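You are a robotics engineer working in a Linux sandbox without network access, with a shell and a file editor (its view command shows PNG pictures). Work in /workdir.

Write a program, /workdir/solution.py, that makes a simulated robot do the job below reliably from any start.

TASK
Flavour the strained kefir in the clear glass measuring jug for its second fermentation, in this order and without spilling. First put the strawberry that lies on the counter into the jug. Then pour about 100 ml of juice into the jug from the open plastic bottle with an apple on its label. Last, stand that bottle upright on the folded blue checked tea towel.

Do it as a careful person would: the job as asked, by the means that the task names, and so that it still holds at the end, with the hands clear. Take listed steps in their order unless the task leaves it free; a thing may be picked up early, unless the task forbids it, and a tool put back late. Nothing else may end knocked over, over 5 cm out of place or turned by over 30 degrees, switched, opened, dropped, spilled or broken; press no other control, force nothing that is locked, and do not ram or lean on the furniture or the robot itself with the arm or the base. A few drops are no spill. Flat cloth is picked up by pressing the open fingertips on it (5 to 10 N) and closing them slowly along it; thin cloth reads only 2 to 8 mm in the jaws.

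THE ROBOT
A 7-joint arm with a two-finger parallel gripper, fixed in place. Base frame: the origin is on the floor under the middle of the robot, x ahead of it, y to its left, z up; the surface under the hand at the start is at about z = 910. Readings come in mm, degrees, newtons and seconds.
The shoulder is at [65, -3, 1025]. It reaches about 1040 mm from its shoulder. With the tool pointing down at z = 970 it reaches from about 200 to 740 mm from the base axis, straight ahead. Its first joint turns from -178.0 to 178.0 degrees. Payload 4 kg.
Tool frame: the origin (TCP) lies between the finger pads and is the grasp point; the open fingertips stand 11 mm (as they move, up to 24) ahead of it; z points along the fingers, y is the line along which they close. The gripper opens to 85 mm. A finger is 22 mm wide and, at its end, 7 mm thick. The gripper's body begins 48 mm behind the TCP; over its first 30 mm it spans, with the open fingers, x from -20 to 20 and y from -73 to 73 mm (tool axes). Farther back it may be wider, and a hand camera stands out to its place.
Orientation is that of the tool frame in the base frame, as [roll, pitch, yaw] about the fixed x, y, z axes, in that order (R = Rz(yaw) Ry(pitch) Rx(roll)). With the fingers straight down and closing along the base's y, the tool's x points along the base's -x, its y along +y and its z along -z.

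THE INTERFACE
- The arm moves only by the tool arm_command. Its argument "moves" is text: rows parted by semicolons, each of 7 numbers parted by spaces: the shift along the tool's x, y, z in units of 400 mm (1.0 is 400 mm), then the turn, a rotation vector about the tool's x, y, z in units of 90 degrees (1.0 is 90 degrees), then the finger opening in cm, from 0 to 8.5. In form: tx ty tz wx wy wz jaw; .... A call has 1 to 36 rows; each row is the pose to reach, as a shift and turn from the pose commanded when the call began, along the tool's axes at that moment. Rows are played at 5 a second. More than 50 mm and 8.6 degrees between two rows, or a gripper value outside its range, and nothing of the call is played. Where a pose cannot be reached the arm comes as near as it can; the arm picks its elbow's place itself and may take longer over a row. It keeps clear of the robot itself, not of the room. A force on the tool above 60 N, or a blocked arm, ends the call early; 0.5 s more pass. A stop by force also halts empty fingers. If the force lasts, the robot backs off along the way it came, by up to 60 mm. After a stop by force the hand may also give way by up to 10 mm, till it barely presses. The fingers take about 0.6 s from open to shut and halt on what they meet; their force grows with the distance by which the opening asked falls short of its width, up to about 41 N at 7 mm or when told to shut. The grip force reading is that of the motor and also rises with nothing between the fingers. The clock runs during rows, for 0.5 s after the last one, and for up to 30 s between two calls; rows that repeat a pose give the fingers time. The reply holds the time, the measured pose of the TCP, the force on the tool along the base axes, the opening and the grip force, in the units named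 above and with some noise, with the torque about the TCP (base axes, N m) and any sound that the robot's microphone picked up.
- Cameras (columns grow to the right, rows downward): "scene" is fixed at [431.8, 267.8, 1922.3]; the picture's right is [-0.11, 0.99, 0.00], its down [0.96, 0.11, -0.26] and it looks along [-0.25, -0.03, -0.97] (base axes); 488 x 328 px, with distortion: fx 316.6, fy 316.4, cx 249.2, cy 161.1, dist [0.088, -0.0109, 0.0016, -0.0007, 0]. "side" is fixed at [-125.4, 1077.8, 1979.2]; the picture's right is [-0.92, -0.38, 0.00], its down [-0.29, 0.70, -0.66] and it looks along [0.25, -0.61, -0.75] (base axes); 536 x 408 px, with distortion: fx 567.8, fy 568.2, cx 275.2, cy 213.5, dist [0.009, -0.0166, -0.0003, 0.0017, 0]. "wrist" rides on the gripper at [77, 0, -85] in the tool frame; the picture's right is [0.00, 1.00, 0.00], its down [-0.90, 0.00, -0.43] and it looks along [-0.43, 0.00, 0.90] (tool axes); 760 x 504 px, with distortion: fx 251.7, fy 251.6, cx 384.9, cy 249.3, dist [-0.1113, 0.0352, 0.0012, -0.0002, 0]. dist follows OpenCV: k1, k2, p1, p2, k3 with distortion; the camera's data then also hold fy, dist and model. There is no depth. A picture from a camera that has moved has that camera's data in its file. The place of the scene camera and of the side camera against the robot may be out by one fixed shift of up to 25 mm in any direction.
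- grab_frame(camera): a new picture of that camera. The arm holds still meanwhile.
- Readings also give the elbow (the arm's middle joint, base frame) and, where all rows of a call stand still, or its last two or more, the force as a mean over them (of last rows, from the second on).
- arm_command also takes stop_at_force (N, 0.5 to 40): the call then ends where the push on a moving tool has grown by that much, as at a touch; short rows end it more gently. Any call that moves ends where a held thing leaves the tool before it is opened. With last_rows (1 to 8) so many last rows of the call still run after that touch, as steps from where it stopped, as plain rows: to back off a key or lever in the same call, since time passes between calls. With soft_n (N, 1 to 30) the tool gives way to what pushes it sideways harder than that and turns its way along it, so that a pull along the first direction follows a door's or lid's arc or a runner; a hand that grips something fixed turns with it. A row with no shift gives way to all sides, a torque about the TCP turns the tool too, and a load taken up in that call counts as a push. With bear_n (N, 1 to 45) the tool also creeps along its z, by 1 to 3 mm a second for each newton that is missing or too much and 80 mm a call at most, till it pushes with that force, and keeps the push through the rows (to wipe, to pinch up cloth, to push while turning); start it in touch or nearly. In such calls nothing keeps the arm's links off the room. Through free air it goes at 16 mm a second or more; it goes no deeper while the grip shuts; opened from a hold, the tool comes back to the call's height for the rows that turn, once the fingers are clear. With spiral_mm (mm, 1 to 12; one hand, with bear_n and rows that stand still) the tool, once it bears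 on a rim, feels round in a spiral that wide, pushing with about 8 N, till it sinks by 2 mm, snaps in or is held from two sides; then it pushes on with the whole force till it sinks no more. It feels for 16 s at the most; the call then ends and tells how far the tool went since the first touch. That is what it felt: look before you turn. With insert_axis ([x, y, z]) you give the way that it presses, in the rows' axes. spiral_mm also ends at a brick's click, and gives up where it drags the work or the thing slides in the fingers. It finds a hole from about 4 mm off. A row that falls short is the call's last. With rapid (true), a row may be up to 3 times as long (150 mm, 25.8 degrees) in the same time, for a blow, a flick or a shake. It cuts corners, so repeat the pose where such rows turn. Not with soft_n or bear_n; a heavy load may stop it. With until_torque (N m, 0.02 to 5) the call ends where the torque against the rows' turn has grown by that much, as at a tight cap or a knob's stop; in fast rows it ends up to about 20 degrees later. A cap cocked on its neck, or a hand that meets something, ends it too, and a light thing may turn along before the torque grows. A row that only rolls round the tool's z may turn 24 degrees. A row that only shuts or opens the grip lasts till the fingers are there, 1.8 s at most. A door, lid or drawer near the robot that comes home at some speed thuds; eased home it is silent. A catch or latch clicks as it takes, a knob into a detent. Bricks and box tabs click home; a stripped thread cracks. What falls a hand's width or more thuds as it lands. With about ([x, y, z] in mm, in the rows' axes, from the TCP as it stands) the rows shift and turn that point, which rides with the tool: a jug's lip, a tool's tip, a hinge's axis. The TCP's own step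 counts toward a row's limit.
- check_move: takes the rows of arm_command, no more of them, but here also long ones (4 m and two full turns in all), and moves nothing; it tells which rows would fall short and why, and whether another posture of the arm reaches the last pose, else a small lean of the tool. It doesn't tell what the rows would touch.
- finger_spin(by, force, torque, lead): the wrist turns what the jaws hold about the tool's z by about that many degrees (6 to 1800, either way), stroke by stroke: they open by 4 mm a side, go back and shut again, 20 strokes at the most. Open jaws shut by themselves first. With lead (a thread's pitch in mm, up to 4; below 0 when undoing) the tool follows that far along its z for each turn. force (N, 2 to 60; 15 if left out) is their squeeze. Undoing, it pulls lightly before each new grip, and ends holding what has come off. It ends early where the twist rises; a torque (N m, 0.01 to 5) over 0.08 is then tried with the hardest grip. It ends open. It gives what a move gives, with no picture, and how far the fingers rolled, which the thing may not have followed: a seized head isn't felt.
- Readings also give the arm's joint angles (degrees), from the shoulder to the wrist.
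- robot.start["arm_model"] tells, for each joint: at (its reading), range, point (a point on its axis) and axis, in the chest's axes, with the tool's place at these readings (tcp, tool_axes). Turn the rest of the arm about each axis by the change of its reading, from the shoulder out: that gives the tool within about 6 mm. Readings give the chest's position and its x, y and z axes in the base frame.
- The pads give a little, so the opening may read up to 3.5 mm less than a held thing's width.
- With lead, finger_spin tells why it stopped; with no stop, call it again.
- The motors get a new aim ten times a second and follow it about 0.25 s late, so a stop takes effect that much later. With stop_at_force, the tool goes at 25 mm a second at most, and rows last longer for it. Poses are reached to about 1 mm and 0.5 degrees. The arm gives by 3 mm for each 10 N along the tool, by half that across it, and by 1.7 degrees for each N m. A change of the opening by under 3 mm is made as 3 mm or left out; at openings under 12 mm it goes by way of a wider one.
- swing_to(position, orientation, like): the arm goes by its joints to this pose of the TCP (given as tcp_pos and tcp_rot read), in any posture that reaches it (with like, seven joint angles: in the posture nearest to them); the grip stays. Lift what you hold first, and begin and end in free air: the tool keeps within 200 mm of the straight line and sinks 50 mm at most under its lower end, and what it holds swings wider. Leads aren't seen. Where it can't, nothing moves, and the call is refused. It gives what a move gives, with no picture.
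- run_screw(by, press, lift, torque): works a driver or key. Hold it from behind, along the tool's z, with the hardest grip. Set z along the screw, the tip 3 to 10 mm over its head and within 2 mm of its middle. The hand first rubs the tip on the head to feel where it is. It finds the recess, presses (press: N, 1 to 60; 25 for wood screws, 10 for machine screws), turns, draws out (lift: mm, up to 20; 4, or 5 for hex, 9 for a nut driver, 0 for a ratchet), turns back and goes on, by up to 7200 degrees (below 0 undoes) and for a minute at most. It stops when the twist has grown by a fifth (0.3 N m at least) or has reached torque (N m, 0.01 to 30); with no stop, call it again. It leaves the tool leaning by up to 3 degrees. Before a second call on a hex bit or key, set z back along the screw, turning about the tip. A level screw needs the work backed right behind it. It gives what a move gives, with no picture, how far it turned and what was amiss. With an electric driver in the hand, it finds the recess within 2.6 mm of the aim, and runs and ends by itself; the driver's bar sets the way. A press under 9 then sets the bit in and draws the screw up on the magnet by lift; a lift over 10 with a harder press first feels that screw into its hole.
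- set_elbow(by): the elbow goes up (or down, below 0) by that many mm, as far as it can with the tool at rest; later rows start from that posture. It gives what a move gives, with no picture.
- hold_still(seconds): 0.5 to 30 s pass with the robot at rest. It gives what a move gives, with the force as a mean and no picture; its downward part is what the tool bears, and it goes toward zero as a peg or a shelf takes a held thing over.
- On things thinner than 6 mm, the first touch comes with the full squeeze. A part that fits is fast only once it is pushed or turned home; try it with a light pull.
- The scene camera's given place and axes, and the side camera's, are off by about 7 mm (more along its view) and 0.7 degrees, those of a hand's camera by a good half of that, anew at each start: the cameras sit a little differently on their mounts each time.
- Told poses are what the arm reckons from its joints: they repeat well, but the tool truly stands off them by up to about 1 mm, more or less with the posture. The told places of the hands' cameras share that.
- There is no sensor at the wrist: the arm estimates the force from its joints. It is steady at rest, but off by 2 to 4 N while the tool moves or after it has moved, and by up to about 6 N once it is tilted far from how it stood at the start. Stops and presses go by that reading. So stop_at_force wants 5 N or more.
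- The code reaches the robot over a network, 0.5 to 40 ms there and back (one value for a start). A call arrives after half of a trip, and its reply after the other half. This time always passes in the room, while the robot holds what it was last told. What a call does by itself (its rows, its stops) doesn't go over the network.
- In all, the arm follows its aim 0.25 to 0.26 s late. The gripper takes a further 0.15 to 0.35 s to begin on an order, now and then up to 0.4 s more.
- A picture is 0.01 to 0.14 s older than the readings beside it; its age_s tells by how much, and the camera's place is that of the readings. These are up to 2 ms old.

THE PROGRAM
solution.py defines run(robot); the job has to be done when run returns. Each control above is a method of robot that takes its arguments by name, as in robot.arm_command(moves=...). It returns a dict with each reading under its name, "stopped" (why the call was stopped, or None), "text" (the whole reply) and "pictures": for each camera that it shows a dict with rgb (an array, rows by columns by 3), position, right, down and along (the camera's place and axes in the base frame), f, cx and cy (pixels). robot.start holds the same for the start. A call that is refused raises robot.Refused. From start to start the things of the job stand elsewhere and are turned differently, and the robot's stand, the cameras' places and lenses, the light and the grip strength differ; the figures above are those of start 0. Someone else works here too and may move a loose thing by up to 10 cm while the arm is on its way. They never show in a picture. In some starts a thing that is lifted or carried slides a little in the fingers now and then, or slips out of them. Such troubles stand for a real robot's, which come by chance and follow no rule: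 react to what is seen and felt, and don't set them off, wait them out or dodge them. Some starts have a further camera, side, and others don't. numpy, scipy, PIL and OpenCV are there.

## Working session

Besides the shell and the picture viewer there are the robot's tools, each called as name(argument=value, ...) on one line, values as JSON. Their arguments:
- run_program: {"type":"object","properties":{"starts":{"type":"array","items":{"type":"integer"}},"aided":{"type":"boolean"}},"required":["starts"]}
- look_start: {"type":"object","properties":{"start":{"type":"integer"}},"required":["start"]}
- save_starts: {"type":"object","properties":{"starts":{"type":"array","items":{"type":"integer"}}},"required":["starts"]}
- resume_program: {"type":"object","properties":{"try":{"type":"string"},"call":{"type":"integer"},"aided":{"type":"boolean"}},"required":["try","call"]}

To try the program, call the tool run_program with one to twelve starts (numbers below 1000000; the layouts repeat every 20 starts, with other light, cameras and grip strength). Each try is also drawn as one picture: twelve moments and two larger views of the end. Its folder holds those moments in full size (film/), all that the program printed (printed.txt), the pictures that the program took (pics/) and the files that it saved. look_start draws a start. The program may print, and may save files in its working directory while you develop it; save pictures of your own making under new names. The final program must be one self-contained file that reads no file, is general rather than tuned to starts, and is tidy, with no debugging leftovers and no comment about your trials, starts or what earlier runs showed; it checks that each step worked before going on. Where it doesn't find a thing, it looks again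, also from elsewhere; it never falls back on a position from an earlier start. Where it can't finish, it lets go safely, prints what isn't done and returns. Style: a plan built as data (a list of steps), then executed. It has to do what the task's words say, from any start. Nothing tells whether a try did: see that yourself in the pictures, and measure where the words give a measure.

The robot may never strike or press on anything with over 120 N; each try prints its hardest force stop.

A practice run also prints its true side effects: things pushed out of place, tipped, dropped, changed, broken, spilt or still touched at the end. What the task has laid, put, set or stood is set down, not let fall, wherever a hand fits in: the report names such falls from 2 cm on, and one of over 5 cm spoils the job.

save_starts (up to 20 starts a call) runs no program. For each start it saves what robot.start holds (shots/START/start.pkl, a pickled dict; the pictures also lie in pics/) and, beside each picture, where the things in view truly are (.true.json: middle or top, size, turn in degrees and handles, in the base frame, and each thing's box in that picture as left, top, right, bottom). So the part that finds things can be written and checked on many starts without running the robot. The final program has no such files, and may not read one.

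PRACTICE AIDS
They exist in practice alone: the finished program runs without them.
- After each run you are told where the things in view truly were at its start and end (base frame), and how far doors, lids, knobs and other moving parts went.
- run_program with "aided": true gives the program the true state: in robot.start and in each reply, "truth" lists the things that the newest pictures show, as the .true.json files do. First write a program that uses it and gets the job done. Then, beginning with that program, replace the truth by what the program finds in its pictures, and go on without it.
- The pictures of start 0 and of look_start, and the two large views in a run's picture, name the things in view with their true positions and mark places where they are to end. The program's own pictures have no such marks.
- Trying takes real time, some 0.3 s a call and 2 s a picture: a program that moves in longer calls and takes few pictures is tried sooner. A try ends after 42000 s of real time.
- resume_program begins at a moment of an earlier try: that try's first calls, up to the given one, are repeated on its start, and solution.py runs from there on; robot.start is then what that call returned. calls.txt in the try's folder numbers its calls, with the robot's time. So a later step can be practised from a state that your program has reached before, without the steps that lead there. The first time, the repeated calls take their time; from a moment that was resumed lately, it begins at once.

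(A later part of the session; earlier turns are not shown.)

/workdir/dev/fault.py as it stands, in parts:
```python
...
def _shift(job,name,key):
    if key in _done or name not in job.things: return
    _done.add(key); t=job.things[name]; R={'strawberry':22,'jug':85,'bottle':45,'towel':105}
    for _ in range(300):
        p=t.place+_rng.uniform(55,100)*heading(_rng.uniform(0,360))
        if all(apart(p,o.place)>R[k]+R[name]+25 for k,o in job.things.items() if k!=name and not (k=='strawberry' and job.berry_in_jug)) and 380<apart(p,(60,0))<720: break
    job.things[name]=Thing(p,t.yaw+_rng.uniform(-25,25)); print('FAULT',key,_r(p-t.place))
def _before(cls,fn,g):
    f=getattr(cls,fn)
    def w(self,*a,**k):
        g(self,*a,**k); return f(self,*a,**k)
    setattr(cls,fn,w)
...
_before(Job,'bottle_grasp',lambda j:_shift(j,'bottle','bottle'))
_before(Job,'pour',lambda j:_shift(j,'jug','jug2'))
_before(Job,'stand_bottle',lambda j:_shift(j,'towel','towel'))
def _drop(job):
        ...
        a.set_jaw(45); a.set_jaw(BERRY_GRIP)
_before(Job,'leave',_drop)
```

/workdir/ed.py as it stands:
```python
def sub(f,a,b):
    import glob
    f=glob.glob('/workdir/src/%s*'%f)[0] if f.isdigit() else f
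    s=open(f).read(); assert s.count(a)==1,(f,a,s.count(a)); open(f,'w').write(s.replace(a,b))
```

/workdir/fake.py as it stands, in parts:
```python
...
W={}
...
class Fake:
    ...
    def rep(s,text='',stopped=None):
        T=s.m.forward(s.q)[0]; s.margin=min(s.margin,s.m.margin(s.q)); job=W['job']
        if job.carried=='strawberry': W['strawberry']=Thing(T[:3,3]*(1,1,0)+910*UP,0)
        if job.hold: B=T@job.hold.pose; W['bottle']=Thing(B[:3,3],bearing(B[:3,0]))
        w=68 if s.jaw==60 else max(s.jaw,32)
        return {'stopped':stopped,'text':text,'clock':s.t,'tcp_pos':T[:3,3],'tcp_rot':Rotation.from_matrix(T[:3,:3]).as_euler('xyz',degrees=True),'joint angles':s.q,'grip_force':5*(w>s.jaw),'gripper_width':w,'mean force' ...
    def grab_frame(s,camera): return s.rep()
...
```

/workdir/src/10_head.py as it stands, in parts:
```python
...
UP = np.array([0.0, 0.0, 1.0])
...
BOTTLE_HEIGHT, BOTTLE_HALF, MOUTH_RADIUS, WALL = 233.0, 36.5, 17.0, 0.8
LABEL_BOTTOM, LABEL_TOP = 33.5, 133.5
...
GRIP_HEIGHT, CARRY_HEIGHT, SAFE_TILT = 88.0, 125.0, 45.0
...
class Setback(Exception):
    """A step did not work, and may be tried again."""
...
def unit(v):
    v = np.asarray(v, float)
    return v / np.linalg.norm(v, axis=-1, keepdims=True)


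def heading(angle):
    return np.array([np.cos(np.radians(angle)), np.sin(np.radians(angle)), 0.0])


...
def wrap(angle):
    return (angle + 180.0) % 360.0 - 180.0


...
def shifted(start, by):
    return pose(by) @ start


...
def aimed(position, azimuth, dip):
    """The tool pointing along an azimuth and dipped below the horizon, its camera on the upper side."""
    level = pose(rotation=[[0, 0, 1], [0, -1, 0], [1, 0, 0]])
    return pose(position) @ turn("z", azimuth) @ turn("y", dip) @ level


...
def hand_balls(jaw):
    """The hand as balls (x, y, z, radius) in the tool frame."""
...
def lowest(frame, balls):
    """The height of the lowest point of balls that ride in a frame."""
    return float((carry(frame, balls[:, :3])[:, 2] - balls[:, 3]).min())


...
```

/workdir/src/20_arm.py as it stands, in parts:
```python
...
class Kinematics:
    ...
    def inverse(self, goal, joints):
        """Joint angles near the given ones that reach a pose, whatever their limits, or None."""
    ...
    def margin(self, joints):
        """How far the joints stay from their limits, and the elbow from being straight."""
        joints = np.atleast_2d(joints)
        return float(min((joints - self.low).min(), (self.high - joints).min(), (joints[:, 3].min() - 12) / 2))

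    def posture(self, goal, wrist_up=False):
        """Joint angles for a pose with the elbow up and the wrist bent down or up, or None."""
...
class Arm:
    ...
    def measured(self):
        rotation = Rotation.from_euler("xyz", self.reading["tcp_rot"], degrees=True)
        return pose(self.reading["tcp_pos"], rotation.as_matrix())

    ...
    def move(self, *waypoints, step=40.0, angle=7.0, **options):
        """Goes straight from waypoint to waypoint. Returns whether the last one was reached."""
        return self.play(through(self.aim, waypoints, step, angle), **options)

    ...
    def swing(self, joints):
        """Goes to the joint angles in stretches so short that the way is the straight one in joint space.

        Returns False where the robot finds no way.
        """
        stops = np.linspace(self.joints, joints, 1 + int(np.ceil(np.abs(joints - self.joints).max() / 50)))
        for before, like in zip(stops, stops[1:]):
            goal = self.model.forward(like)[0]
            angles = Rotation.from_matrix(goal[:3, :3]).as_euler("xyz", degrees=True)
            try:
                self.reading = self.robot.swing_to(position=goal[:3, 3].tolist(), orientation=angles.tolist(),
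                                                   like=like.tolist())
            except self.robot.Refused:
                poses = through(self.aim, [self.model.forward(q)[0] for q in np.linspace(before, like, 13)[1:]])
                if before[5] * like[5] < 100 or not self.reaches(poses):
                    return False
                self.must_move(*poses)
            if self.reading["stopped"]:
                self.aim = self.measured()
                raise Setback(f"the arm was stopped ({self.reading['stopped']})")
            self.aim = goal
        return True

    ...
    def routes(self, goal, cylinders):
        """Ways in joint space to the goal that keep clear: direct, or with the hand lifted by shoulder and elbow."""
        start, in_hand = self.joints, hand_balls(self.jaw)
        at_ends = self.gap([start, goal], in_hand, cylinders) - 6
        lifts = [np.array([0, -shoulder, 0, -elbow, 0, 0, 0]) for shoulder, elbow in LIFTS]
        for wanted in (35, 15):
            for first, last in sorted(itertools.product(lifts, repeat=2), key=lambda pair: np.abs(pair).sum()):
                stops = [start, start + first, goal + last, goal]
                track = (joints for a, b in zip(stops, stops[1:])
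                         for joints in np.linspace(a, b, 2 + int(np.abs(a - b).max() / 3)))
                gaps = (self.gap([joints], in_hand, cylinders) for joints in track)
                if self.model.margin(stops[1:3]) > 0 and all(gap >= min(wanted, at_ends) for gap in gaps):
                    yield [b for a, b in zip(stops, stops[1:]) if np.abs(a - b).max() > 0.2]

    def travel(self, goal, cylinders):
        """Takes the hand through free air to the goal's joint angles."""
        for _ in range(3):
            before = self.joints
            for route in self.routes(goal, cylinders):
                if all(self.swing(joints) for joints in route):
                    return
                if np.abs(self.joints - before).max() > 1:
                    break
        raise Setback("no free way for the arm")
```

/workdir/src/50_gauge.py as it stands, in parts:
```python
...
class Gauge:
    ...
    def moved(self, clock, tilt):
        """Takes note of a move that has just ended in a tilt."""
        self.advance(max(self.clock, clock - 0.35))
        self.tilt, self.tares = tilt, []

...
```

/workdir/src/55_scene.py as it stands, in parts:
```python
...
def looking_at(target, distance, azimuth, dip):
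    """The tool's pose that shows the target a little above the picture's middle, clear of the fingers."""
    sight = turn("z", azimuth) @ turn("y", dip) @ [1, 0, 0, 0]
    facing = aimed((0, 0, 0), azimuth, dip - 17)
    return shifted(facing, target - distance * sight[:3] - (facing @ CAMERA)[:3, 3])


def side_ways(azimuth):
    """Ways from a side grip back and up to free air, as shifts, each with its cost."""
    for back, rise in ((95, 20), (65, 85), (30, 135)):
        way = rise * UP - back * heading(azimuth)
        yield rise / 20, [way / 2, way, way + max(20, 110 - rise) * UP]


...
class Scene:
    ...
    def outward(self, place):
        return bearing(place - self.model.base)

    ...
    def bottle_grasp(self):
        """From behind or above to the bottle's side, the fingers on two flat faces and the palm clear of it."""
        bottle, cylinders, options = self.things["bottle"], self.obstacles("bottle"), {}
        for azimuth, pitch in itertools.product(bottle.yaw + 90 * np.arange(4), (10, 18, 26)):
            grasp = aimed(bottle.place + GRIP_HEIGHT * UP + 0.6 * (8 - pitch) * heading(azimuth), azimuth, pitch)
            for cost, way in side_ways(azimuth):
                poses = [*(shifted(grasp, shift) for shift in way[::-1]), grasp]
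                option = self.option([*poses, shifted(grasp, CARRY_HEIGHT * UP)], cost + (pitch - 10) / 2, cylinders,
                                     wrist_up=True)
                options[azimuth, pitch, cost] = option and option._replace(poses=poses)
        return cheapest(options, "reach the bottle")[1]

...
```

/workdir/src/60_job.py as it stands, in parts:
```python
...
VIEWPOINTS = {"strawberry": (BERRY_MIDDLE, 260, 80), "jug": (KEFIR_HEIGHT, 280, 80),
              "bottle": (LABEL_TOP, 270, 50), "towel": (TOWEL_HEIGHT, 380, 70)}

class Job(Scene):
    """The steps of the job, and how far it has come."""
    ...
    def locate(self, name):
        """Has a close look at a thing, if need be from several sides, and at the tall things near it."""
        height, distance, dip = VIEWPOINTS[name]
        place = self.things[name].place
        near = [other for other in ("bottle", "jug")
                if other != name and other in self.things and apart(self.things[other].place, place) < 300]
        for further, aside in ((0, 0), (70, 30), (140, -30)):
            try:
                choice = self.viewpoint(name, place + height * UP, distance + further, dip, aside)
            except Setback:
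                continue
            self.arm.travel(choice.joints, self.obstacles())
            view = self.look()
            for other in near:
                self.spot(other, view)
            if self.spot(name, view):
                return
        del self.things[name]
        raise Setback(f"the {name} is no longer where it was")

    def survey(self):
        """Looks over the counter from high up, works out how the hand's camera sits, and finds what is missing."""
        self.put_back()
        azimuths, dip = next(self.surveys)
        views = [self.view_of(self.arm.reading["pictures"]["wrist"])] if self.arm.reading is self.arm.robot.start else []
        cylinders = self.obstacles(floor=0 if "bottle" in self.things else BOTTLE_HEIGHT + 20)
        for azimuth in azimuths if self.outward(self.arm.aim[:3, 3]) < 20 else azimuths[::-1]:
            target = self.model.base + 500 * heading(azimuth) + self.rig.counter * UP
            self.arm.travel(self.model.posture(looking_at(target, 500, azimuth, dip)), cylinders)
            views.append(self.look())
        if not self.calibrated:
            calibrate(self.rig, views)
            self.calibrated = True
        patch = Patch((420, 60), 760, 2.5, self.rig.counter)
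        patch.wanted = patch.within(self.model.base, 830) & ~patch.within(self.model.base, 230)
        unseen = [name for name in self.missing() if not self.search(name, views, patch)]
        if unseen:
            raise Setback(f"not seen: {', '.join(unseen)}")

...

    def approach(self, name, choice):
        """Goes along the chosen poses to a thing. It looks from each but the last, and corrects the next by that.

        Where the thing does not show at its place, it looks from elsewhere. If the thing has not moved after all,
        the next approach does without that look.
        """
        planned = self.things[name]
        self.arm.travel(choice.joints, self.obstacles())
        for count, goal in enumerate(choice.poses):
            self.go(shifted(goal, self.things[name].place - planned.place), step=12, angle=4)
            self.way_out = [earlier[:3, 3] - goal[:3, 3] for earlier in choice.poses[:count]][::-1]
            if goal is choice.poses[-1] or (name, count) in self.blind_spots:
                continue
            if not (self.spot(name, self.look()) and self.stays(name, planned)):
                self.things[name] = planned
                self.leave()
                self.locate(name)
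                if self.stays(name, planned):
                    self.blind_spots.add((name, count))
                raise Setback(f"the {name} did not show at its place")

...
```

```bash
cd /workdir && python3 - <<'E'
from ed import sub
sub('20','''        Returns False where the robot finds no way.
''','''        Returns False where the robot finds no way. It backs off from anything that it meets.
''')
sub('20','''            if self.reading["stopped"]:
                self.aim = self.measured()
                raise Setback(f"the arm was stopped ({self.reading['stopped']})")
            self.aim = goal
''','''            force = np.array(self.reading["wrist_force"])
            if self.reading["stopped"] or np.linalg.norm(force) > 15:
                self.aim = self.measured()
                self.move(shifted(self.aim, 40 * unit(force + 3 * UP) + 30 * UP), step=10)
                raise Setback("the hand has met something on its way")
            self.aim = goal
''')
sub('20','''        for wanted in (35, 15):
''','''        for wanted in (35, 15) if at_ends > -6 else ():
''')
sub('20','''    def travel(self, goal, cylinders):
        """Takes the hand through free air to the goal's joint angles."""
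        for _ in range(3):
            before = self.joints
            for route in self.routes(goal, cylinders):
''','''    def travel(self, goal, *obstacles):
        """Takes the hand to the goal's joint angles, clear of the first set of obstacles that leaves a way."""
        for _ in range(3):
            before = self.joints
            for route in (route for cylinders in obstacles for route in self.routes(goal, cylinders)):
''')
s=open('src/60_job.py').read()
s=s.replace('self.arm.travel(choice.joints, self.obstacles())','self.travel(choice.joints)')
open('src/60_job.py','w').write(s)
sub('60','''        cylinders = self.obstacles(floor=0 if "bottle" in self.things else BOTTLE_HEIGHT + 20)
''','')
sub('60','self.arm.travel(self.model.posture(looking_at(target, 500, azimuth, dip)), cylinders)','self.travel(self.model.posture(looking_at(target, 500, azimuth, dip)))')
sub('60','''    def approach(self, name, choice):''','''    def travel(self, joints):
        """Takes the hand through free air. Where it can, it stays above the bottle, which may have been moved."""
        self.arm.travel(joints, self.obstacles(floor=BOTTLE_HEIGHT), self.obstacles())

    def approach(self, name, choice):''')
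sub('60','"bottle": (LABEL_TOP, 270, 50)','"bottle": (LABEL_TOP, 300, 58)')
sub('55','''        """From behind or above to the bottle's side, the fingers on two flat faces and the palm clear of it."""''','''        """From high up down to the bottle's side, the fingers on two flat faces and the palm clear of it."""''')
sub('55','''            for cost, way in side_ways(azimuth):
                poses = [*(shifted(grasp, shift) for shift in way[::-1]), grasp]
''','''            high = shifted(grasp, (BOTTLE_HEIGHT - GRIP_HEIGHT + 70) * UP - 80 * heading(azimuth))
            for cost, way in side_ways(azimuth):
                poses = [high, *(shifted(grasp, shift) for shift in way[::-1]), grasp]
''')
sub('dev/fault.py',"_before(Job,'pour',lambda j:_shift(j,'jug','jug2'))\n_before(Job,'stand_bottle',lambda j:_shift(j,'towel','towel'))","_before(Job,'pouring_stance',lambda j,t:_shift(j,'jug','jug2'))\n_before(Job,'setting_down',lambda j,p:j.poured and _shift(j,'towel','towel'))")
sub('dev/fault.py',"_before(Job,'leave',_drop)","")
sub('fake.py',"'mean force':","'wrist_force':[0,0,0],'mean force':")
E
python3 fake.py | cut -c1-190
```

```text
0 t=140 cpu=2.3 m=16 ml=107 REF0 straw 2(36) straw 9(78) jug 2(96) bottl 5(18) bottl 10(14) pour 6(7) down 15(11) bottl 0(6) down 16(11) Done: 99
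1 t=136 cpu=2.6 m=6 ml=106 REF0 straw 10(36) straw 2(89) jug 1(99) bottl 10(30) bottl 35(14) pour 7(10) down 11(16) bottl 5(7) down 5(15) Done: 100
2 t=128 cpu=2.5 m=13 ml=109 REF0 straw 3(33) straw 2(174) jug 2(83) bottl 10(26) bottl 14(8) pour 6(16) down 7(17) bottl 0(5) down 9(9) Done: 100
3 t=127 cpu=2.4 m=14 ml=107 REF0 straw 2(29) straw 24(51) jug 1(99) bottl 2(29) bottl 5(18) pour 7(10) down 14(9) bottl 0(6) down 16(9) Done: 99
4 t=133 cpu=2.6 m=10 ml=106 REF0 straw 2(39) straw 1(124) jug 1(74) bottl 2(30) bottl 22(12) pour 6(16) down 9(12) bottl 0(8) down 6(12) Done: 100
5 t=122 cpu=2.3 m=16 ml=112 REF0 straw 1(40) straw 3(137) jug 1(93) bottl 10(30) bottl 21(12) pour 7(14) down 5(12) bottl 0(7) down 6(12) Done: 100
6 t=134 cpu=1.9 m=12 ml=108 REF0 straw 2(38) straw 20(54) jug 1(99) bottl 11(23) bottl 15(14) pour 6(7) down 11(11) bottl 0(6) down 13(11) Done: 100
7 t=132 cpu=2.3 m=17 ml=105 REF0 straw 2(40) straw 1(142) jug 1(83) bottl 2(29) bottl 9(18) pour 6(17) down 5(14) bottl 0(7) down 5(14) Done: 99
8 t=126 cpu=2.1 m=14 ml=111 REF0 straw 47(20) straw 68(5) jug 1(94) bottl 10(24) bottl 6(16) pour 6(11) down 5(18) bottl 0(6) down 6(11) Done: 99
9 t=129 cpu=2.1 m=16 ml=106 REF0 straw 31(23) straw 75(5) jug 2(73) bottl 2(29) bottl 46(6) pour 6(18) down 4(12) bottl 0(10) down 5(17) Done: 99
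10 t=130 cpu=2.5 m=12 ml=106 REF1 straw 2(36) straw 22(89) jug 17(23) bottl 2(29) bottl 5(17) pour 5(18) down 4(16) bottl 0(7) down 5(15) Done: 99
11 t=127 cpu=2.3 m=16 ml=109 REF0 straw 31(25) straw 54(4) jug 1(88) bottl 12(24) bottl 20(12) pour 7(14) down 9(16) bottl 5(9) down 5(16) Done: 100
12 t=134 cpu=2.5 m=10 ml=108 REF0 straw 3(36) straw 1(144) jug 6(70) bottl 9(29) bottl 9(18) pour 5(16) down 4(14) bottl 0(8) down 5(13) Done: 99
13 t=134 cpu=2.4 m=17 ml=106 REF0 straw 1(34) straw 2(146) jug 4(69) bottl 2(29) bottl 5(18) pour 8(9) down 56(1) bottl 10(4) down 7(8) Done: 99
14 t=119 cpu=2.2 m=17 ml=110 REF0 straw 2(40) straw 5(111) jug 1(81) bottl 2(29) bottl 6(9) pour 6(16) down 11(8) bottl 3(6) down 5(8) Done: 100
15 t=62 cpu=2.2 m=16 ml=0 REF0 straw 11(32) straw 3(100) jug 17(23) bottl 2(23) bottl 0(23) bottl 0(23) bottl 0(23) bottl 0(23) bottl 0(23) bottl 0(23) bottl 0(23) Trying to pick up the bott
16 t=126 cpu=2.1 m=4 ml=107 REF1 straw 3(30) straw 2(118) jug 1(85) bottl 2(27) bottl 80(2) pour 7(15) down 5(12) bottl 0(7) down 6(12) Done: 100
17 t=126 cpu=2.2 m=5 ml=109 REF0 straw 2(42) straw 2(157) jug 1(92) bottl 3(29) bottl 5(18) pour 6(10) down 33(2) bottl 0(5) down 34(2) Done: 99
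18 t=125 cpu=2.7 m=9 ml=106 REF0 straw 2(30) straw 40(21) jug 14(28) bottl 2(29) bottl 7(12) pour 5(18) down 5(13) bottl 0(6) down 6(13) Done: 99
19 t=127 cpu=2.3 m=11 ml=108 REF0 straw 10(40) straw 34(34) jug 1(91) bottl 3(29) bottl 20(14) pour 6(10) down 9(12) bottl 0(6) down 11(12) Done: 100
```

```bash
cd /workdir && cat > tmp/p1.py <<'E'
import sys; sys.path.insert(0,'/workdir')
from fake import *
for k in (15,1,16,9):
    f=Fake(k); job=Job(f); job.things={n:W[n] for n in ('jug','bottle','towel')}; b=W['bottle']; m=job.model
    print(k,b,'outward',job.outward(b.place))
    for az in b.yaw+90*np.arange(4):
        for pitch in (10,26):
            g=aimed(b.place+88*UP,az,pitch); q=m.posture(g,True)
            if q is None or m.margin(q)<0: continue
            print('  az',round(wrap(az)),pitch,q)
            for back in (80,30):
                for hp,rise in ((pitch,215),(35,185)):
                    h=aimed(b.place+(88+rise)*UP-back*heading(az),az,hp); q2=m.inverse(h,q)
                    print('      ',back,hp,q2,round(lowest(h,hand_balls(85))-910))
E
python3 tmp/p1.py
```

```text
15 Thing(place=array([540.,  92., 910.]), yaw=4.0) outward 10.849548019530637
  az 94 10 [ -23.   52.    0.   85.  117. -100.  -38.]
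       80 10 [ -30.   42.    0.   62.  110. -120.  -68.] 256
       80 35 [ -25.   35.    1.   56.  129. -113.  -70.] 259
       30 10 [ -26.   38.    0.   69.  110. -115.  -66.] 256
       30 35 [ -20.   32.    1.   62.  128. -108.  -71.] 259
  az 94 26 [-20.  43.   0.  86. 125. -91. -45.]
       80 26 [ -28.   38.    0.   54.  121. -117.  -73.] 287
       80 35 [ -25.   35.    1.   56.  129. -113.  -71.] 259
       30 26 [ -23.   34.    0.   61.  121. -112.  -73.] 287
       30 35 [ -21.   32.    0.   62.  129. -108.  -72.] 259
  az -86 10 [  41.   58.    0.   70. -122. -111.   43.]
       80 10 [  47.   55.    1.   36. -104. -131.   80.] 256
       80 35 [  43.   48.   -0.   32. -126. -127.   75.] 259
       30 10 [  43.   48.    1.   49. -108. -126.   73.] 256
       30 35 [  39.   42.   -0.   45. -129. -121.   71.] 259
  az -86 26 [  39.   50.    0.   71. -131. -102.   46.]
       80 26 [  45.   52.    1.   26. -115. -131.   83.] 287
       80 35 [  43.   48.    0.   32. -127. -127.   75.] 259
       30 26 [  41.   44.    1.   41. -119. -125.   76.] 287
       30 35 [  39.   42.    0.   45. -129. -121.   71.] 259
1 Thing(place=array([604., -57., 910.]), yaw=8.0) outward -5.972263485790584
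  az 8 10 [-22.  36.   0. 141.  31. -78.  -2.]
       80 10 [-32.  -9.   2. 132.  69. -45. -52.] 256
       80 35 [  39.  -18.   48.  115.  169.  -25. -150.] 259
       30 10 [-25.  -3.   1. 128.  60. -40. -46.] 256
       30 35 [ 24.  -6.  41. 110. -39.  29.  53.] 259
  az 8 26 [-20.  21.  -1. 134.  38. -42. -17.]
       80 26 [ -10.  -13.   16.  118.  117.  -31. -102.] 287
       80 35 [ 44. -20.  51. 115.  -3.  25.  22.] 259
       30 26 [  -2.   -6.   18.  114.  115.  -27. -103.] 287
       30 35 [ 27.  -6.  44. 110. -38.  28.  52.] 259
  az 98 26 [ -30.   62.    0.   45.  129. -114.  -56.]
       80 26 None 287
       80 35 None 259
       30 26 None 287
       30 35 None 259
  az -82 10 [  26.   53.    0.   82. -110.  -95.   42.]
       80 10 [  33.   42.    0.   61. -107. -112.   71.] 256
       80 35 [  28.   37.   -1.   53. -126. -107.   77.] 259
       30 10 [  29.   39.    0.   67. -106. -107.   70.] 256
       30 35 [  23.   34.   -1.   58. -126. -102.   79.] 259
  az -82 26 [  23.   45.    0.   82. -120.  -86.   51.]
       80 26 [  31.   39.    0.   52. -118. -110.   79.] 287
       80 35 [  29.   37.   -0.   53. -127. -107.   78.] 259
       30 26 [  26.   36.    0.   58. -118. -105.   79.] 287
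       30 35 [  24.   34.   -0.   58. -126. -102.   79.] 259
16 Thing(place=array([561., 125., 910.]), yaw=-62.0) outward 14.012018062265986
  az -62 10 [  48.   51.    0.   88. -111.  -95.   38.]
       80 10 [  55.   39.    0.   68. -108. -113.   68.] 256
       80 35 [  50.   33.   -1.   60. -128. -107.   74.] 259
       30 10 [  51.   36.    0.   73. -107. -108.   67.] 256
       30 35 [  45.   30.   -1.   65. -127. -101.   75.] 259
  az -62 26 [  45.   42.    0.   88. -120.  -85.   47.]
       80 26 [  53.   35.   -0.   60. -120. -110.   75.] 287
       80 35 [  50.   33.   -0.   60. -128. -106.   74.] 259
       30 26 [  48.   32.    0.   65. -119. -105.   75.] 287
       30 35 [  45.   30.   -0.   65. -127. -101.   75.] 259
  az 28 26 [ -2.  19.  -1. 139.  39. -45. -15.]
       80 26 [  27.  -19.   27.  121.  131.  -26. -113.] 287
       80 35 [ 53. -22.  41. 118.  -6.  26.  25.] 259
       30 26 [  41.  -14.   36.  117.  130.  -21. -115.] 287
       30 35 [ 48. -12.  41. 113. -28.  27.  44.] 259
  az 118 26 [ -11.   57.    0.   56.  132. -111.  -50.]
       80 26 None 287
       80 35 None 259
       30 26 None 287
       30 35 [ -11.   56.   -0.   16.  121. -132.  -83.] 259
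9 Thing(place=array([646., 189., 910.]), yaw=49.0) outward 17.881838422522222
  az 49 10 [ -7.  41.  -0. 118.  60. -68. -19.]
       80 10 [-17.  12.  -0. 111.  86. -64. -58.] 256
       80 35 [-10.   9.  -0.  95. 123. -56. -96.] 259
       30 10 [-10.  14.  -1. 107.  82. -58. -59.] 256
       30 35 [  -5.   13.   -1.   90.  124.  -52. -101.] 259
  az 49 26 [ -3.  31.  -1. 112.  76. -47. -40.]
       80 26 [-13.   8.  -0.  99. 110. -58. -85.] 287
       80 35 [-10.   9.  -0.  95. 123. -56. -96.] 259
       30 26 [ -7.  12.  -1.  95. 111. -52. -89.] 287
       30 35 [  -4.   13.   -0.   91.  124.  -52. -101.] 259
  az -41 10 [ 48.  51.   0.  89. -95. -81.  41.]
       80 10 [  56.   34.   -0.   76. -102.  -93.   69.] 256
       80 35 [  50.   31.   -1.   64. -124.  -89.   85.] 259
       30 10 [  51.   34.   -0.   77. -100.  -88.   70.] 256
       30 35 [  44.   31.   -1.   64. -124.  -84.   88.] 259
  az -41 26 [  45.   43.    0.   87. -108.  -71.   55.]
       80 26 [  53.   31.   -0.   66. -116.  -91.   82.] 287
       80 35 [  50.   31.   -1.   64. -125.  -89.   85.] 259
       30 26 [  48.   31.   -0.   66. -116.  -86.   84.] 287
       30 35 [  45.   31.   -1.   64. -124.  -84.   88.] 259
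```

```bash
cd /workdir && ls && wc -l src/* && cat build.sh && cat src/10_head* src/20_arm*
```

```text
__pycache__
base.py
bot.py
brief.sh
build.sh
cam.py
dev
devlib.py
ed.py
exp1.py
exp2.py
exp3.py
exp4.py
exp5.py
fake.py
lab.py
mm.py
mont.py
pics
reach.py
runs
shots
solution.py
src
src_bak1
src_bak2
start0
t_kin.py
t_survey.py
tmp
  172 src/10_head.py
  190 src/20_arm.py
  158 src/30_view.py
   52 src/35_calib.py
  171 src/40_find.py
   70 src/45_hold.py
   67 src/50_gauge.py
  198 src/55_scene.py
  329 src/60_job.py
   38 src/70_plan.py
 1445 total
#!/bin/bash
cd /workdir; cat src/*.py > solution.py
for f in "$@"; do cat dev/$f.py >> solution.py; done
python3 -m py_compile solution.py
"""Flavour the kefir: strawberry into the jug, 100 ml of juice after it, bottle onto the tea towel.

Lengths are in mm, angles in degrees, forces in N and volumes in ml. Places are in the base frame.
"""
import contextlib
import copy
import itertools
from collections import Counter, namedtuple

import cv2
import numpy as np
from scipy.optimize import least_squares
from scipy.spatial.transform import Rotation

UP = np.array([0.0, 0.0, 1.0])
NOMINAL_COUNTER = 910.0
JUICE_WANTED, JUICE_SLACK = 100.0, 15.0
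ML_PER_NEWTON = 1000 / 9.81 / 1.04
JUG_ML_PER_MM = 6.9
WEIR = 0.42  # ml a second, over the square of the mm that the juice stands above the lip

BERRY_MIDDLE = 15.0
JUG_HEIGHT, JUG_RADIUS = 96.0, 62.0
KEFIR_HEIGHT, KEFIR_RADIUS = 45.0, 45.7
BOTTLE_HEIGHT, BOTTLE_HALF, MOUTH_RADIUS, WALL = 233.0, 36.5, 17.0, 0.8
LABEL_BOTTOM, LABEL_TOP = 33.5, 133.5
RING_HEIGHT, RING_RADIUS = 217.0, 20.0
TOWEL_HEIGHT, TOWEL_SIDE = 17.0, 154.0

# Outlines for keeping clear: upright cylinders, each as (radius, height).
JUG_OUTLINE = ((92.0, JUG_HEIGHT), (112.0, 85.0))
BOTTLE_OUTLINE = ((45.0, 160.0), (34.0, 190.0), (23.0, BOTTLE_HEIGHT))
MAST = (-59.0, 174.0, 62.0, 1600.0)  # x, y, radius and top, with the clearance that the robot keeps

GRIP_HEIGHT, CARRY_HEIGHT, SAFE_TILT = 88.0, 125.0, 45.0
OPEN, BERRY_OPENING, BERRY_GRIP, BOTTLE_GRIP = 85.0, 56.0, 28.3, 60.0


class Setback(Exception):
    """A step did not work, and may be tried again."""


# ---------------------------------------------------------------- geometry

def unit(v):
    v = np.asarray(v, float)
    return v / np.linalg.norm(v, axis=-1, keepdims=True)


def heading(angle):
    return np.array([np.cos(np.radians(angle)), np.sin(np.radians(angle)), 0.0])


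def bearing(v):
    return float(np.degrees(np.arctan2(v[1], v[0])))


def wrap(angle):
    return (angle + 180.0) % 360.0 - 180.0


def shortfall(value, wanted):
    return np.maximum(0.0, wanted - value)


def apart(a, b):
    """The level distance between two places."""
    return float(np.hypot(a[0] - b[0], a[1] - b[1]))


def pose(position=(0, 0, 0), rotation=None):
    matrix = np.eye(4)
    matrix[:3, 3] = position
    if rotation is not None:
        matrix[:3, :3] = rotation
    return matrix


def turn(axis, angle):
    """A pose that turns about the x, y or z axis."""
    return pose(rotation=cv2.Rodrigues(np.eye(3)["xyz".index(axis)] * np.radians(angle))[0])


def shifted(start, by):
    return pose(by) @ start


def carry(frame, points):
    return np.asarray(points, float) @ frame[:3, :3].T + frame[:3, 3]


def aimed(position, azimuth, dip):
    """The tool pointing along an azimuth and dipped below the horizon, its camera on the upper side."""
    level = pose(rotation=[[0, 0, 1], [0, -1, 0], [1, 0, 0]])
    return pose(position) @ turn("z", azimuth) @ turn("y", dip) @ level


def between(start, end, step=40.0, angle=7.0):
    """Poses along the straight way from one pose to another, without the first."""
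    spin = cv2.Rodrigues(start[:3, :3].T @ end[:3, :3])[0].ravel()
    way = end[:3, 3] - start[:3, 3]
    count = int(max(1, np.ceil(np.linalg.norm(way) / step), np.ceil(np.degrees(np.linalg.norm(spin)) / angle)))
    return [pose(start[:3, 3] + way * share, start[:3, :3] @ cv2.Rodrigues(spin * share)[0])
            for share in np.arange(1, count + 1) / count]


def through(start, waypoints, step=40.0, angle=7.0):
    ends = [start, *waypoints]
    return [p for a, b in zip(ends, ends[1:]) for p in between(a, b, step, angle)]


def circle(radius, count=48):
    return radius * np.array([heading(a) for a in np.arange(count) * 360 / count])


def hand_balls(jaw):
    """The hand as balls (x, y, z, radius) in the tool frame."""
    tip = np.interp(jaw, [0, 35, 68, 85], [24, 20, 15, 11])
    knuckle = np.interp(jaw, [0, 35, 85], [35, 50, 73])
    balls = [(0, 0, -70, 24), (-42, 0, -104, 24), (80, 0, -103, 22)]
    balls += [(0, 0, z, 41) for z in range(-130, -290, -30)]
    for s in (-1, 1):
        balls += [(x, s * (jaw / 2 + 5), z, 8) for x in (-5, 5) for z in np.linspace(tip - 8, -24, 4)]
        balls += [(x, s * (knuckle - 10), tip - 52, 13) for x in (-8, 8)]
        balls += [(x, s * 55, z, 14) for x in (-8, 8) for z in (tip - 75, tip - 97)]
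        balls += [(0, s * (jaw / 4 + 12), -48, 20), (0, s * 26, -82, 22), (58, s * 26, -156, 26)]
    return np.array(balls, float)


def bottle_shape(height):
    """The bottle's section is a superellipse: half its width at a height, and its exponent."""
    return (np.interp(height, [143, 155, 170, 207], [BOTTLE_HALF, 35, 30, 16]),
            np.interp(height, [143, 200], [3.35, 2]))


def bottle_wall(height, ways):
    """Points of the bottle's wall at a height, in level directions. Its frame has the origin under its middle."""
    half, power = bottle_shape(height)
    return half * ways / (np.abs(ways) ** power).sum(axis=-1, keepdims=True) ** (1 / power) + height * UP


def bottle_balls():
    """The bottle's skin as small balls in its own frame."""
    points = np.vstack([bottle_wall(z, circle(1, 16)) for z in np.linspace(0, BOTTLE_HEIGHT, 20)])
    return np.column_stack([points, np.full(len(points), 3.0)])


def bottle_core():
    """The bottle as a row of large balls in its own frame."""
    return np.array([(0, 0, z, bottle_shape(z)[0] + 5) for z in range(30, 230, 20)])


def moved_balls(frame, balls):
    balls = np.asarray(balls, float)
    return np.column_stack([carry(frame, balls[:, :3]), balls[:, 3]])


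def lowest(frame, balls):
    """The height of the lowest point of balls that ride in a frame."""
    return float((carry(frame, balls[:, :3])[:, 2] - balls[:, 3]).min())


def gap_to(balls, cylinders):
    """The least gap between balls and upright cylinders (x, y, radius, top)."""
    least = np.inf
    for x, y, radius, top in cylinders:
        out, over = np.hypot(balls[:, 0] - x, balls[:, 1] - y) - radius, balls[:, 2] - top
        gap = np.hypot(np.maximum(out, 0), np.maximum(over, 0)) + np.minimum(np.maximum(out, over), 0)
        least = min(least, (gap - balls[:, 3]).min())
    return least


# ---------------------------------------------------------------- the arm

# Ways to lift the hand on a journey: how far the shoulder leans back, and how far the elbow opens.
LIFTS = ((0, 0), (12, 0), (25, 0), (40, 0), (0, 15), (0, 30), (0, 50), (-10, 30), (-10, 60))


class Kinematics:
    """The arm's joints, from the model that the robot gives at the start."""

    def __init__(self, start):
        model = start["arm_model"]
        chest = pose(start["chest position"], np.transpose(start["chest axes"]))
        self.rest = np.array(model["at"], float)
        self.low, self.high = np.array(model["range"], float).T
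        self.points = carry(chest, model["point"])
        self.axes = unit(np.array(model["axis"]) @ chest[:3, :3].T)
        self.tool = chest @ pose(model["tcp"], Rotation.from_matrix(np.transpose(model["tool_axes"])).as_matrix())
        self.base = self.points[0] * [1, 1, 0]

    def forward(self, joints):
        """The tool's pose, and each joint's place and axis."""
        rotation, shift, points, axes = np.eye(3), np.zeros(3), [], []
        for point, axis, angle in zip(self.points, self.axes, np.radians(joints - self.rest)):
            points.append(rotation @ point + shift)
            axes.append(rotation @ axis)
            rotation = rotation @ cv2.Rodrigues(axis * angle)[0]
            shift = points[-1] - rotation @ point
        return pose(shift, rotation) @ self.tool, np.array(points), np.array(axes)

    def inverse(self, goal, joints):
        """Joint angles near the given ones that reach a pose, whatever their limits, or None."""
        joints, ease = np.array(joints, float), np.array([1, 1, 0.3, 1, 1, 1, 1])
        for _ in range(30):
            tool, points, axes = self.forward(joints)
            spin = cv2.Rodrigues(goal[:3, :3] @ tool[:3, :3].T)[0].ravel()
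            error = np.concatenate([goal[:3, 3] - tool[:3, 3], 300 * spin])
            size = np.linalg.norm(error)
            if size < 0.5:
                return joints
            jacobian = np.vstack([np.cross(axes, tool[:3, 3] - points).T, 300 * axes.T]) * ease
            change = jacobian.T @ np.linalg.solve(jacobian @ jacobian.T + 100 * np.eye(6), error * min(1, 200 / size))
            joints += np.degrees(change * ease)
        return None

    def margin(self, joints):
        """How far the joints stay from their limits, and the elbow from being straight."""
        joints = np.atleast_2d(joints)
        return float(min((joints - self.low).min(), (self.high - joints).min(), (joints[:, 3].min() - 12) / 2))

    def posture(self, goal, wrist_up=False):
        """Joint angles for a pose with the elbow up and the wrist bent down or up, or None."""
        wrist = goal[:3, 3] - 310 * goal[:3, 2] - self.base
        seed = np.array([bearing(wrist), 25, 0, 100 if wrist_up else 75, 0, 0, 0], float)
        forearm = self.forward(seed)[0]
        first, bend, last = Rotation.from_matrix(forearm[:3, :3].T @ goal[:3, :3]).as_euler("ZYZ", degrees=True)
        seed[4:] = (180 - first, bend, 180 - last)
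        joints = self.inverse(goal, seed)
        if joints is None:
            return None
        if (joints[5] < 0) != wrist_up:
            joints[4:] = (joints[4] + 180, -joints[5], joints[6] + 180)
        return self.inverse(goal, wrap(joints))

    def follow(self, poses, joints):
        """The joint angles along a row of poses, or None where one is out of reach."""
        track = []
        for goal in poses:
            joints = self.inverse(goal, joints)
            if joints is None or self.margin(joints) < 0:
                return None
            track.append(joints)
        return np.array(track)

    def balls(self, joints, in_hand):
        """The arm from the elbow on, with the balls that ride on the tool."""
        tool, points, _ = self.forward(joints)
        forearm = np.linspace(points[3], points[5], 7)
        return np.vstack([np.column_stack([forearm, np.full(7, 54.0)]), moved_balls(tool, in_hand)])


class Arm:
    """Moves the robot and keeps its newest readings."""

    def __init__(self, robot):
        self.robot = robot
        self.model = Kinematics(robot.start)
        self.reading = robot.start
        self.aim = self.measured()
        self.jaw = OPEN

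    def measured(self):
        rotation = Rotation.from_euler("xyz", self.reading["tcp_rot"], degrees=True)
        return pose(self.reading["tcp_pos"], rotation.as_matrix())

    @property
    def joints(self):
        return np.array(self.reading["joint angles"], float)

    def rows(self, poses, jaws):
        lines = []
        for goal, jaw in zip(poses, jaws):
            step = np.linalg.inv(self.aim) @ goal
            spin = Rotation.from_matrix(step[:3, :3]).as_rotvec(degrees=True)
            lines.append(" ".join(f"{v:.5f}" for v in (*step[:3, 3] / 400, *spin / 90, jaw / 10)))
        return "; ".join(lines)

    def play(self, poses, **options):
        """Goes through the poses. Returns whether the last one was reached."""
        for first in range(0, len(poses), 36):
            part = poses[first:first + 36]
            self.reading = self.robot.arm_command(moves=self.rows(part, [self.jaw] * len(part)), **options)
            if self.reading["stopped"] or "out of reach" in self.reading["text"]:
                self.aim = self.measured()
                return False
            self.aim = part[-1]
        return True

    def move(self, *waypoints, step=40.0, angle=7.0, **options):
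        """Goes straight from waypoint to waypoint. Returns whether the last one was reached."""
        return self.play(through(self.aim, waypoints, step, angle), **options)

    def must_move(self, *waypoints, **options):
        if not self.move(*waypoints, **options):
            raise Setback(f"the arm did not get through ({self.reading['stopped'] or 'out of reach'})")

    def set_jaw(self, *openings):
        self.reading = self.robot.arm_command(moves=self.rows([self.aim] * len(openings), openings))
        self.jaw = openings[-1]

    def wait(self, seconds):
        self.reading = self.robot.hold_still(seconds=seconds)

    def swing(self, joints):
        """Goes to the joint angles in stretches so short that the way is the straight one in joint space.

        Returns False where the robot finds no way. It backs off from anything that it meets.
        """
        stops = np.linspace(self.joints, joints, 1 + int(np.ceil(np.abs(joints - self.joints).max() / 50)))
        for before, like in zip(stops, stops[1:]):
            goal = self.model.forward(like)[0]
            angles = Rotation.from_matrix(goal[:3, :3]).as_euler("xyz", degrees=True)
            try:
                self.reading = self.robot.swing_to(position=goal[:3, 3].tolist(), orientation=angles.tolist(),
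                                                   like=like.tolist())
            except self.robot.Refused:
                poses = through(self.aim, [self.model.forward(q)[0] for q in np.linspace(before, like, 13)[1:]])
                if before[5] * like[5] < 100 or not self.reaches(poses):
                    return False
                self.must_move(*poses)
            force = np.array(self.reading["wrist_force"])
            if self.reading["stopped"] or np.linalg.norm(force) > 15:
                self.aim = self.measured()
                self.move(shifted(self.aim, 40 * unit(force + 3 * UP) + 30 * UP), step=10)
                raise Setback("the hand has met something on its way")
            self.aim = goal
        return True

    def reaches(self, poses):
        rows = self.rows(poses[:36], [self.jaw] * 36)
        return len(poses) <= 36 and "fall short" not in self.robot.check_move(moves=rows)["text"]

    def gap(self, track, in_hand, cylinders):
        """The least gap to the cylinders along a row of joint angles."""
        return min(gap_to(self.model.balls(joints, in_hand), cylinders) for joints in track)

    def routes(self, goal, cylinders):
        """Ways in joint space to the goal that keep clear: direct, or with the hand lifted by shoulder and elbow."""
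        start, in_hand = self.joints, hand_balls(self.jaw)
        at_ends = self.gap([start, goal], in_hand, cylinders) - 6
        lifts = [np.array([0, -shoulder, 0, -elbow, 0, 0, 0]) for shoulder, elbow in LIFTS]
        for wanted in (35, 15) if at_ends > -6 else ():
            for first, last in sorted(itertools.product(lifts, repeat=2), key=lambda pair: np.abs(pair).sum()):
                stops = [start, start + first, goal + last, goal]
                track = (joints for a, b in zip(stops, stops[1:])
                         for joints in np.linspace(a, b, 2 + int(np.abs(a - b).max() / 3)))
                gaps = (self.gap([joints], in_hand, cylinders) for joints in track)
                if self.model.margin(stops[1:3]) > 0 and all(gap >= min(wanted, at_ends) for gap in gaps):
                    yield [b for a, b in zip(stops, stops[1:]) if np.abs(a - b).max() > 0.2]

    def travel(self, goal, *obstacles):
        """Takes the hand to the goal's joint angles, clear of the first set of obstacles that leaves a way."""
        for _ in range(3):
            before = self.joints
            for route in (route for cylinders in obstacles for route in self.routes(goal, cylinders)):
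                if all(self.swing(joints) for joints in route):
                    return
                if np.abs(self.joints - before).max() > 1:
                    break
        raise Setback("no free way for the arm")
```

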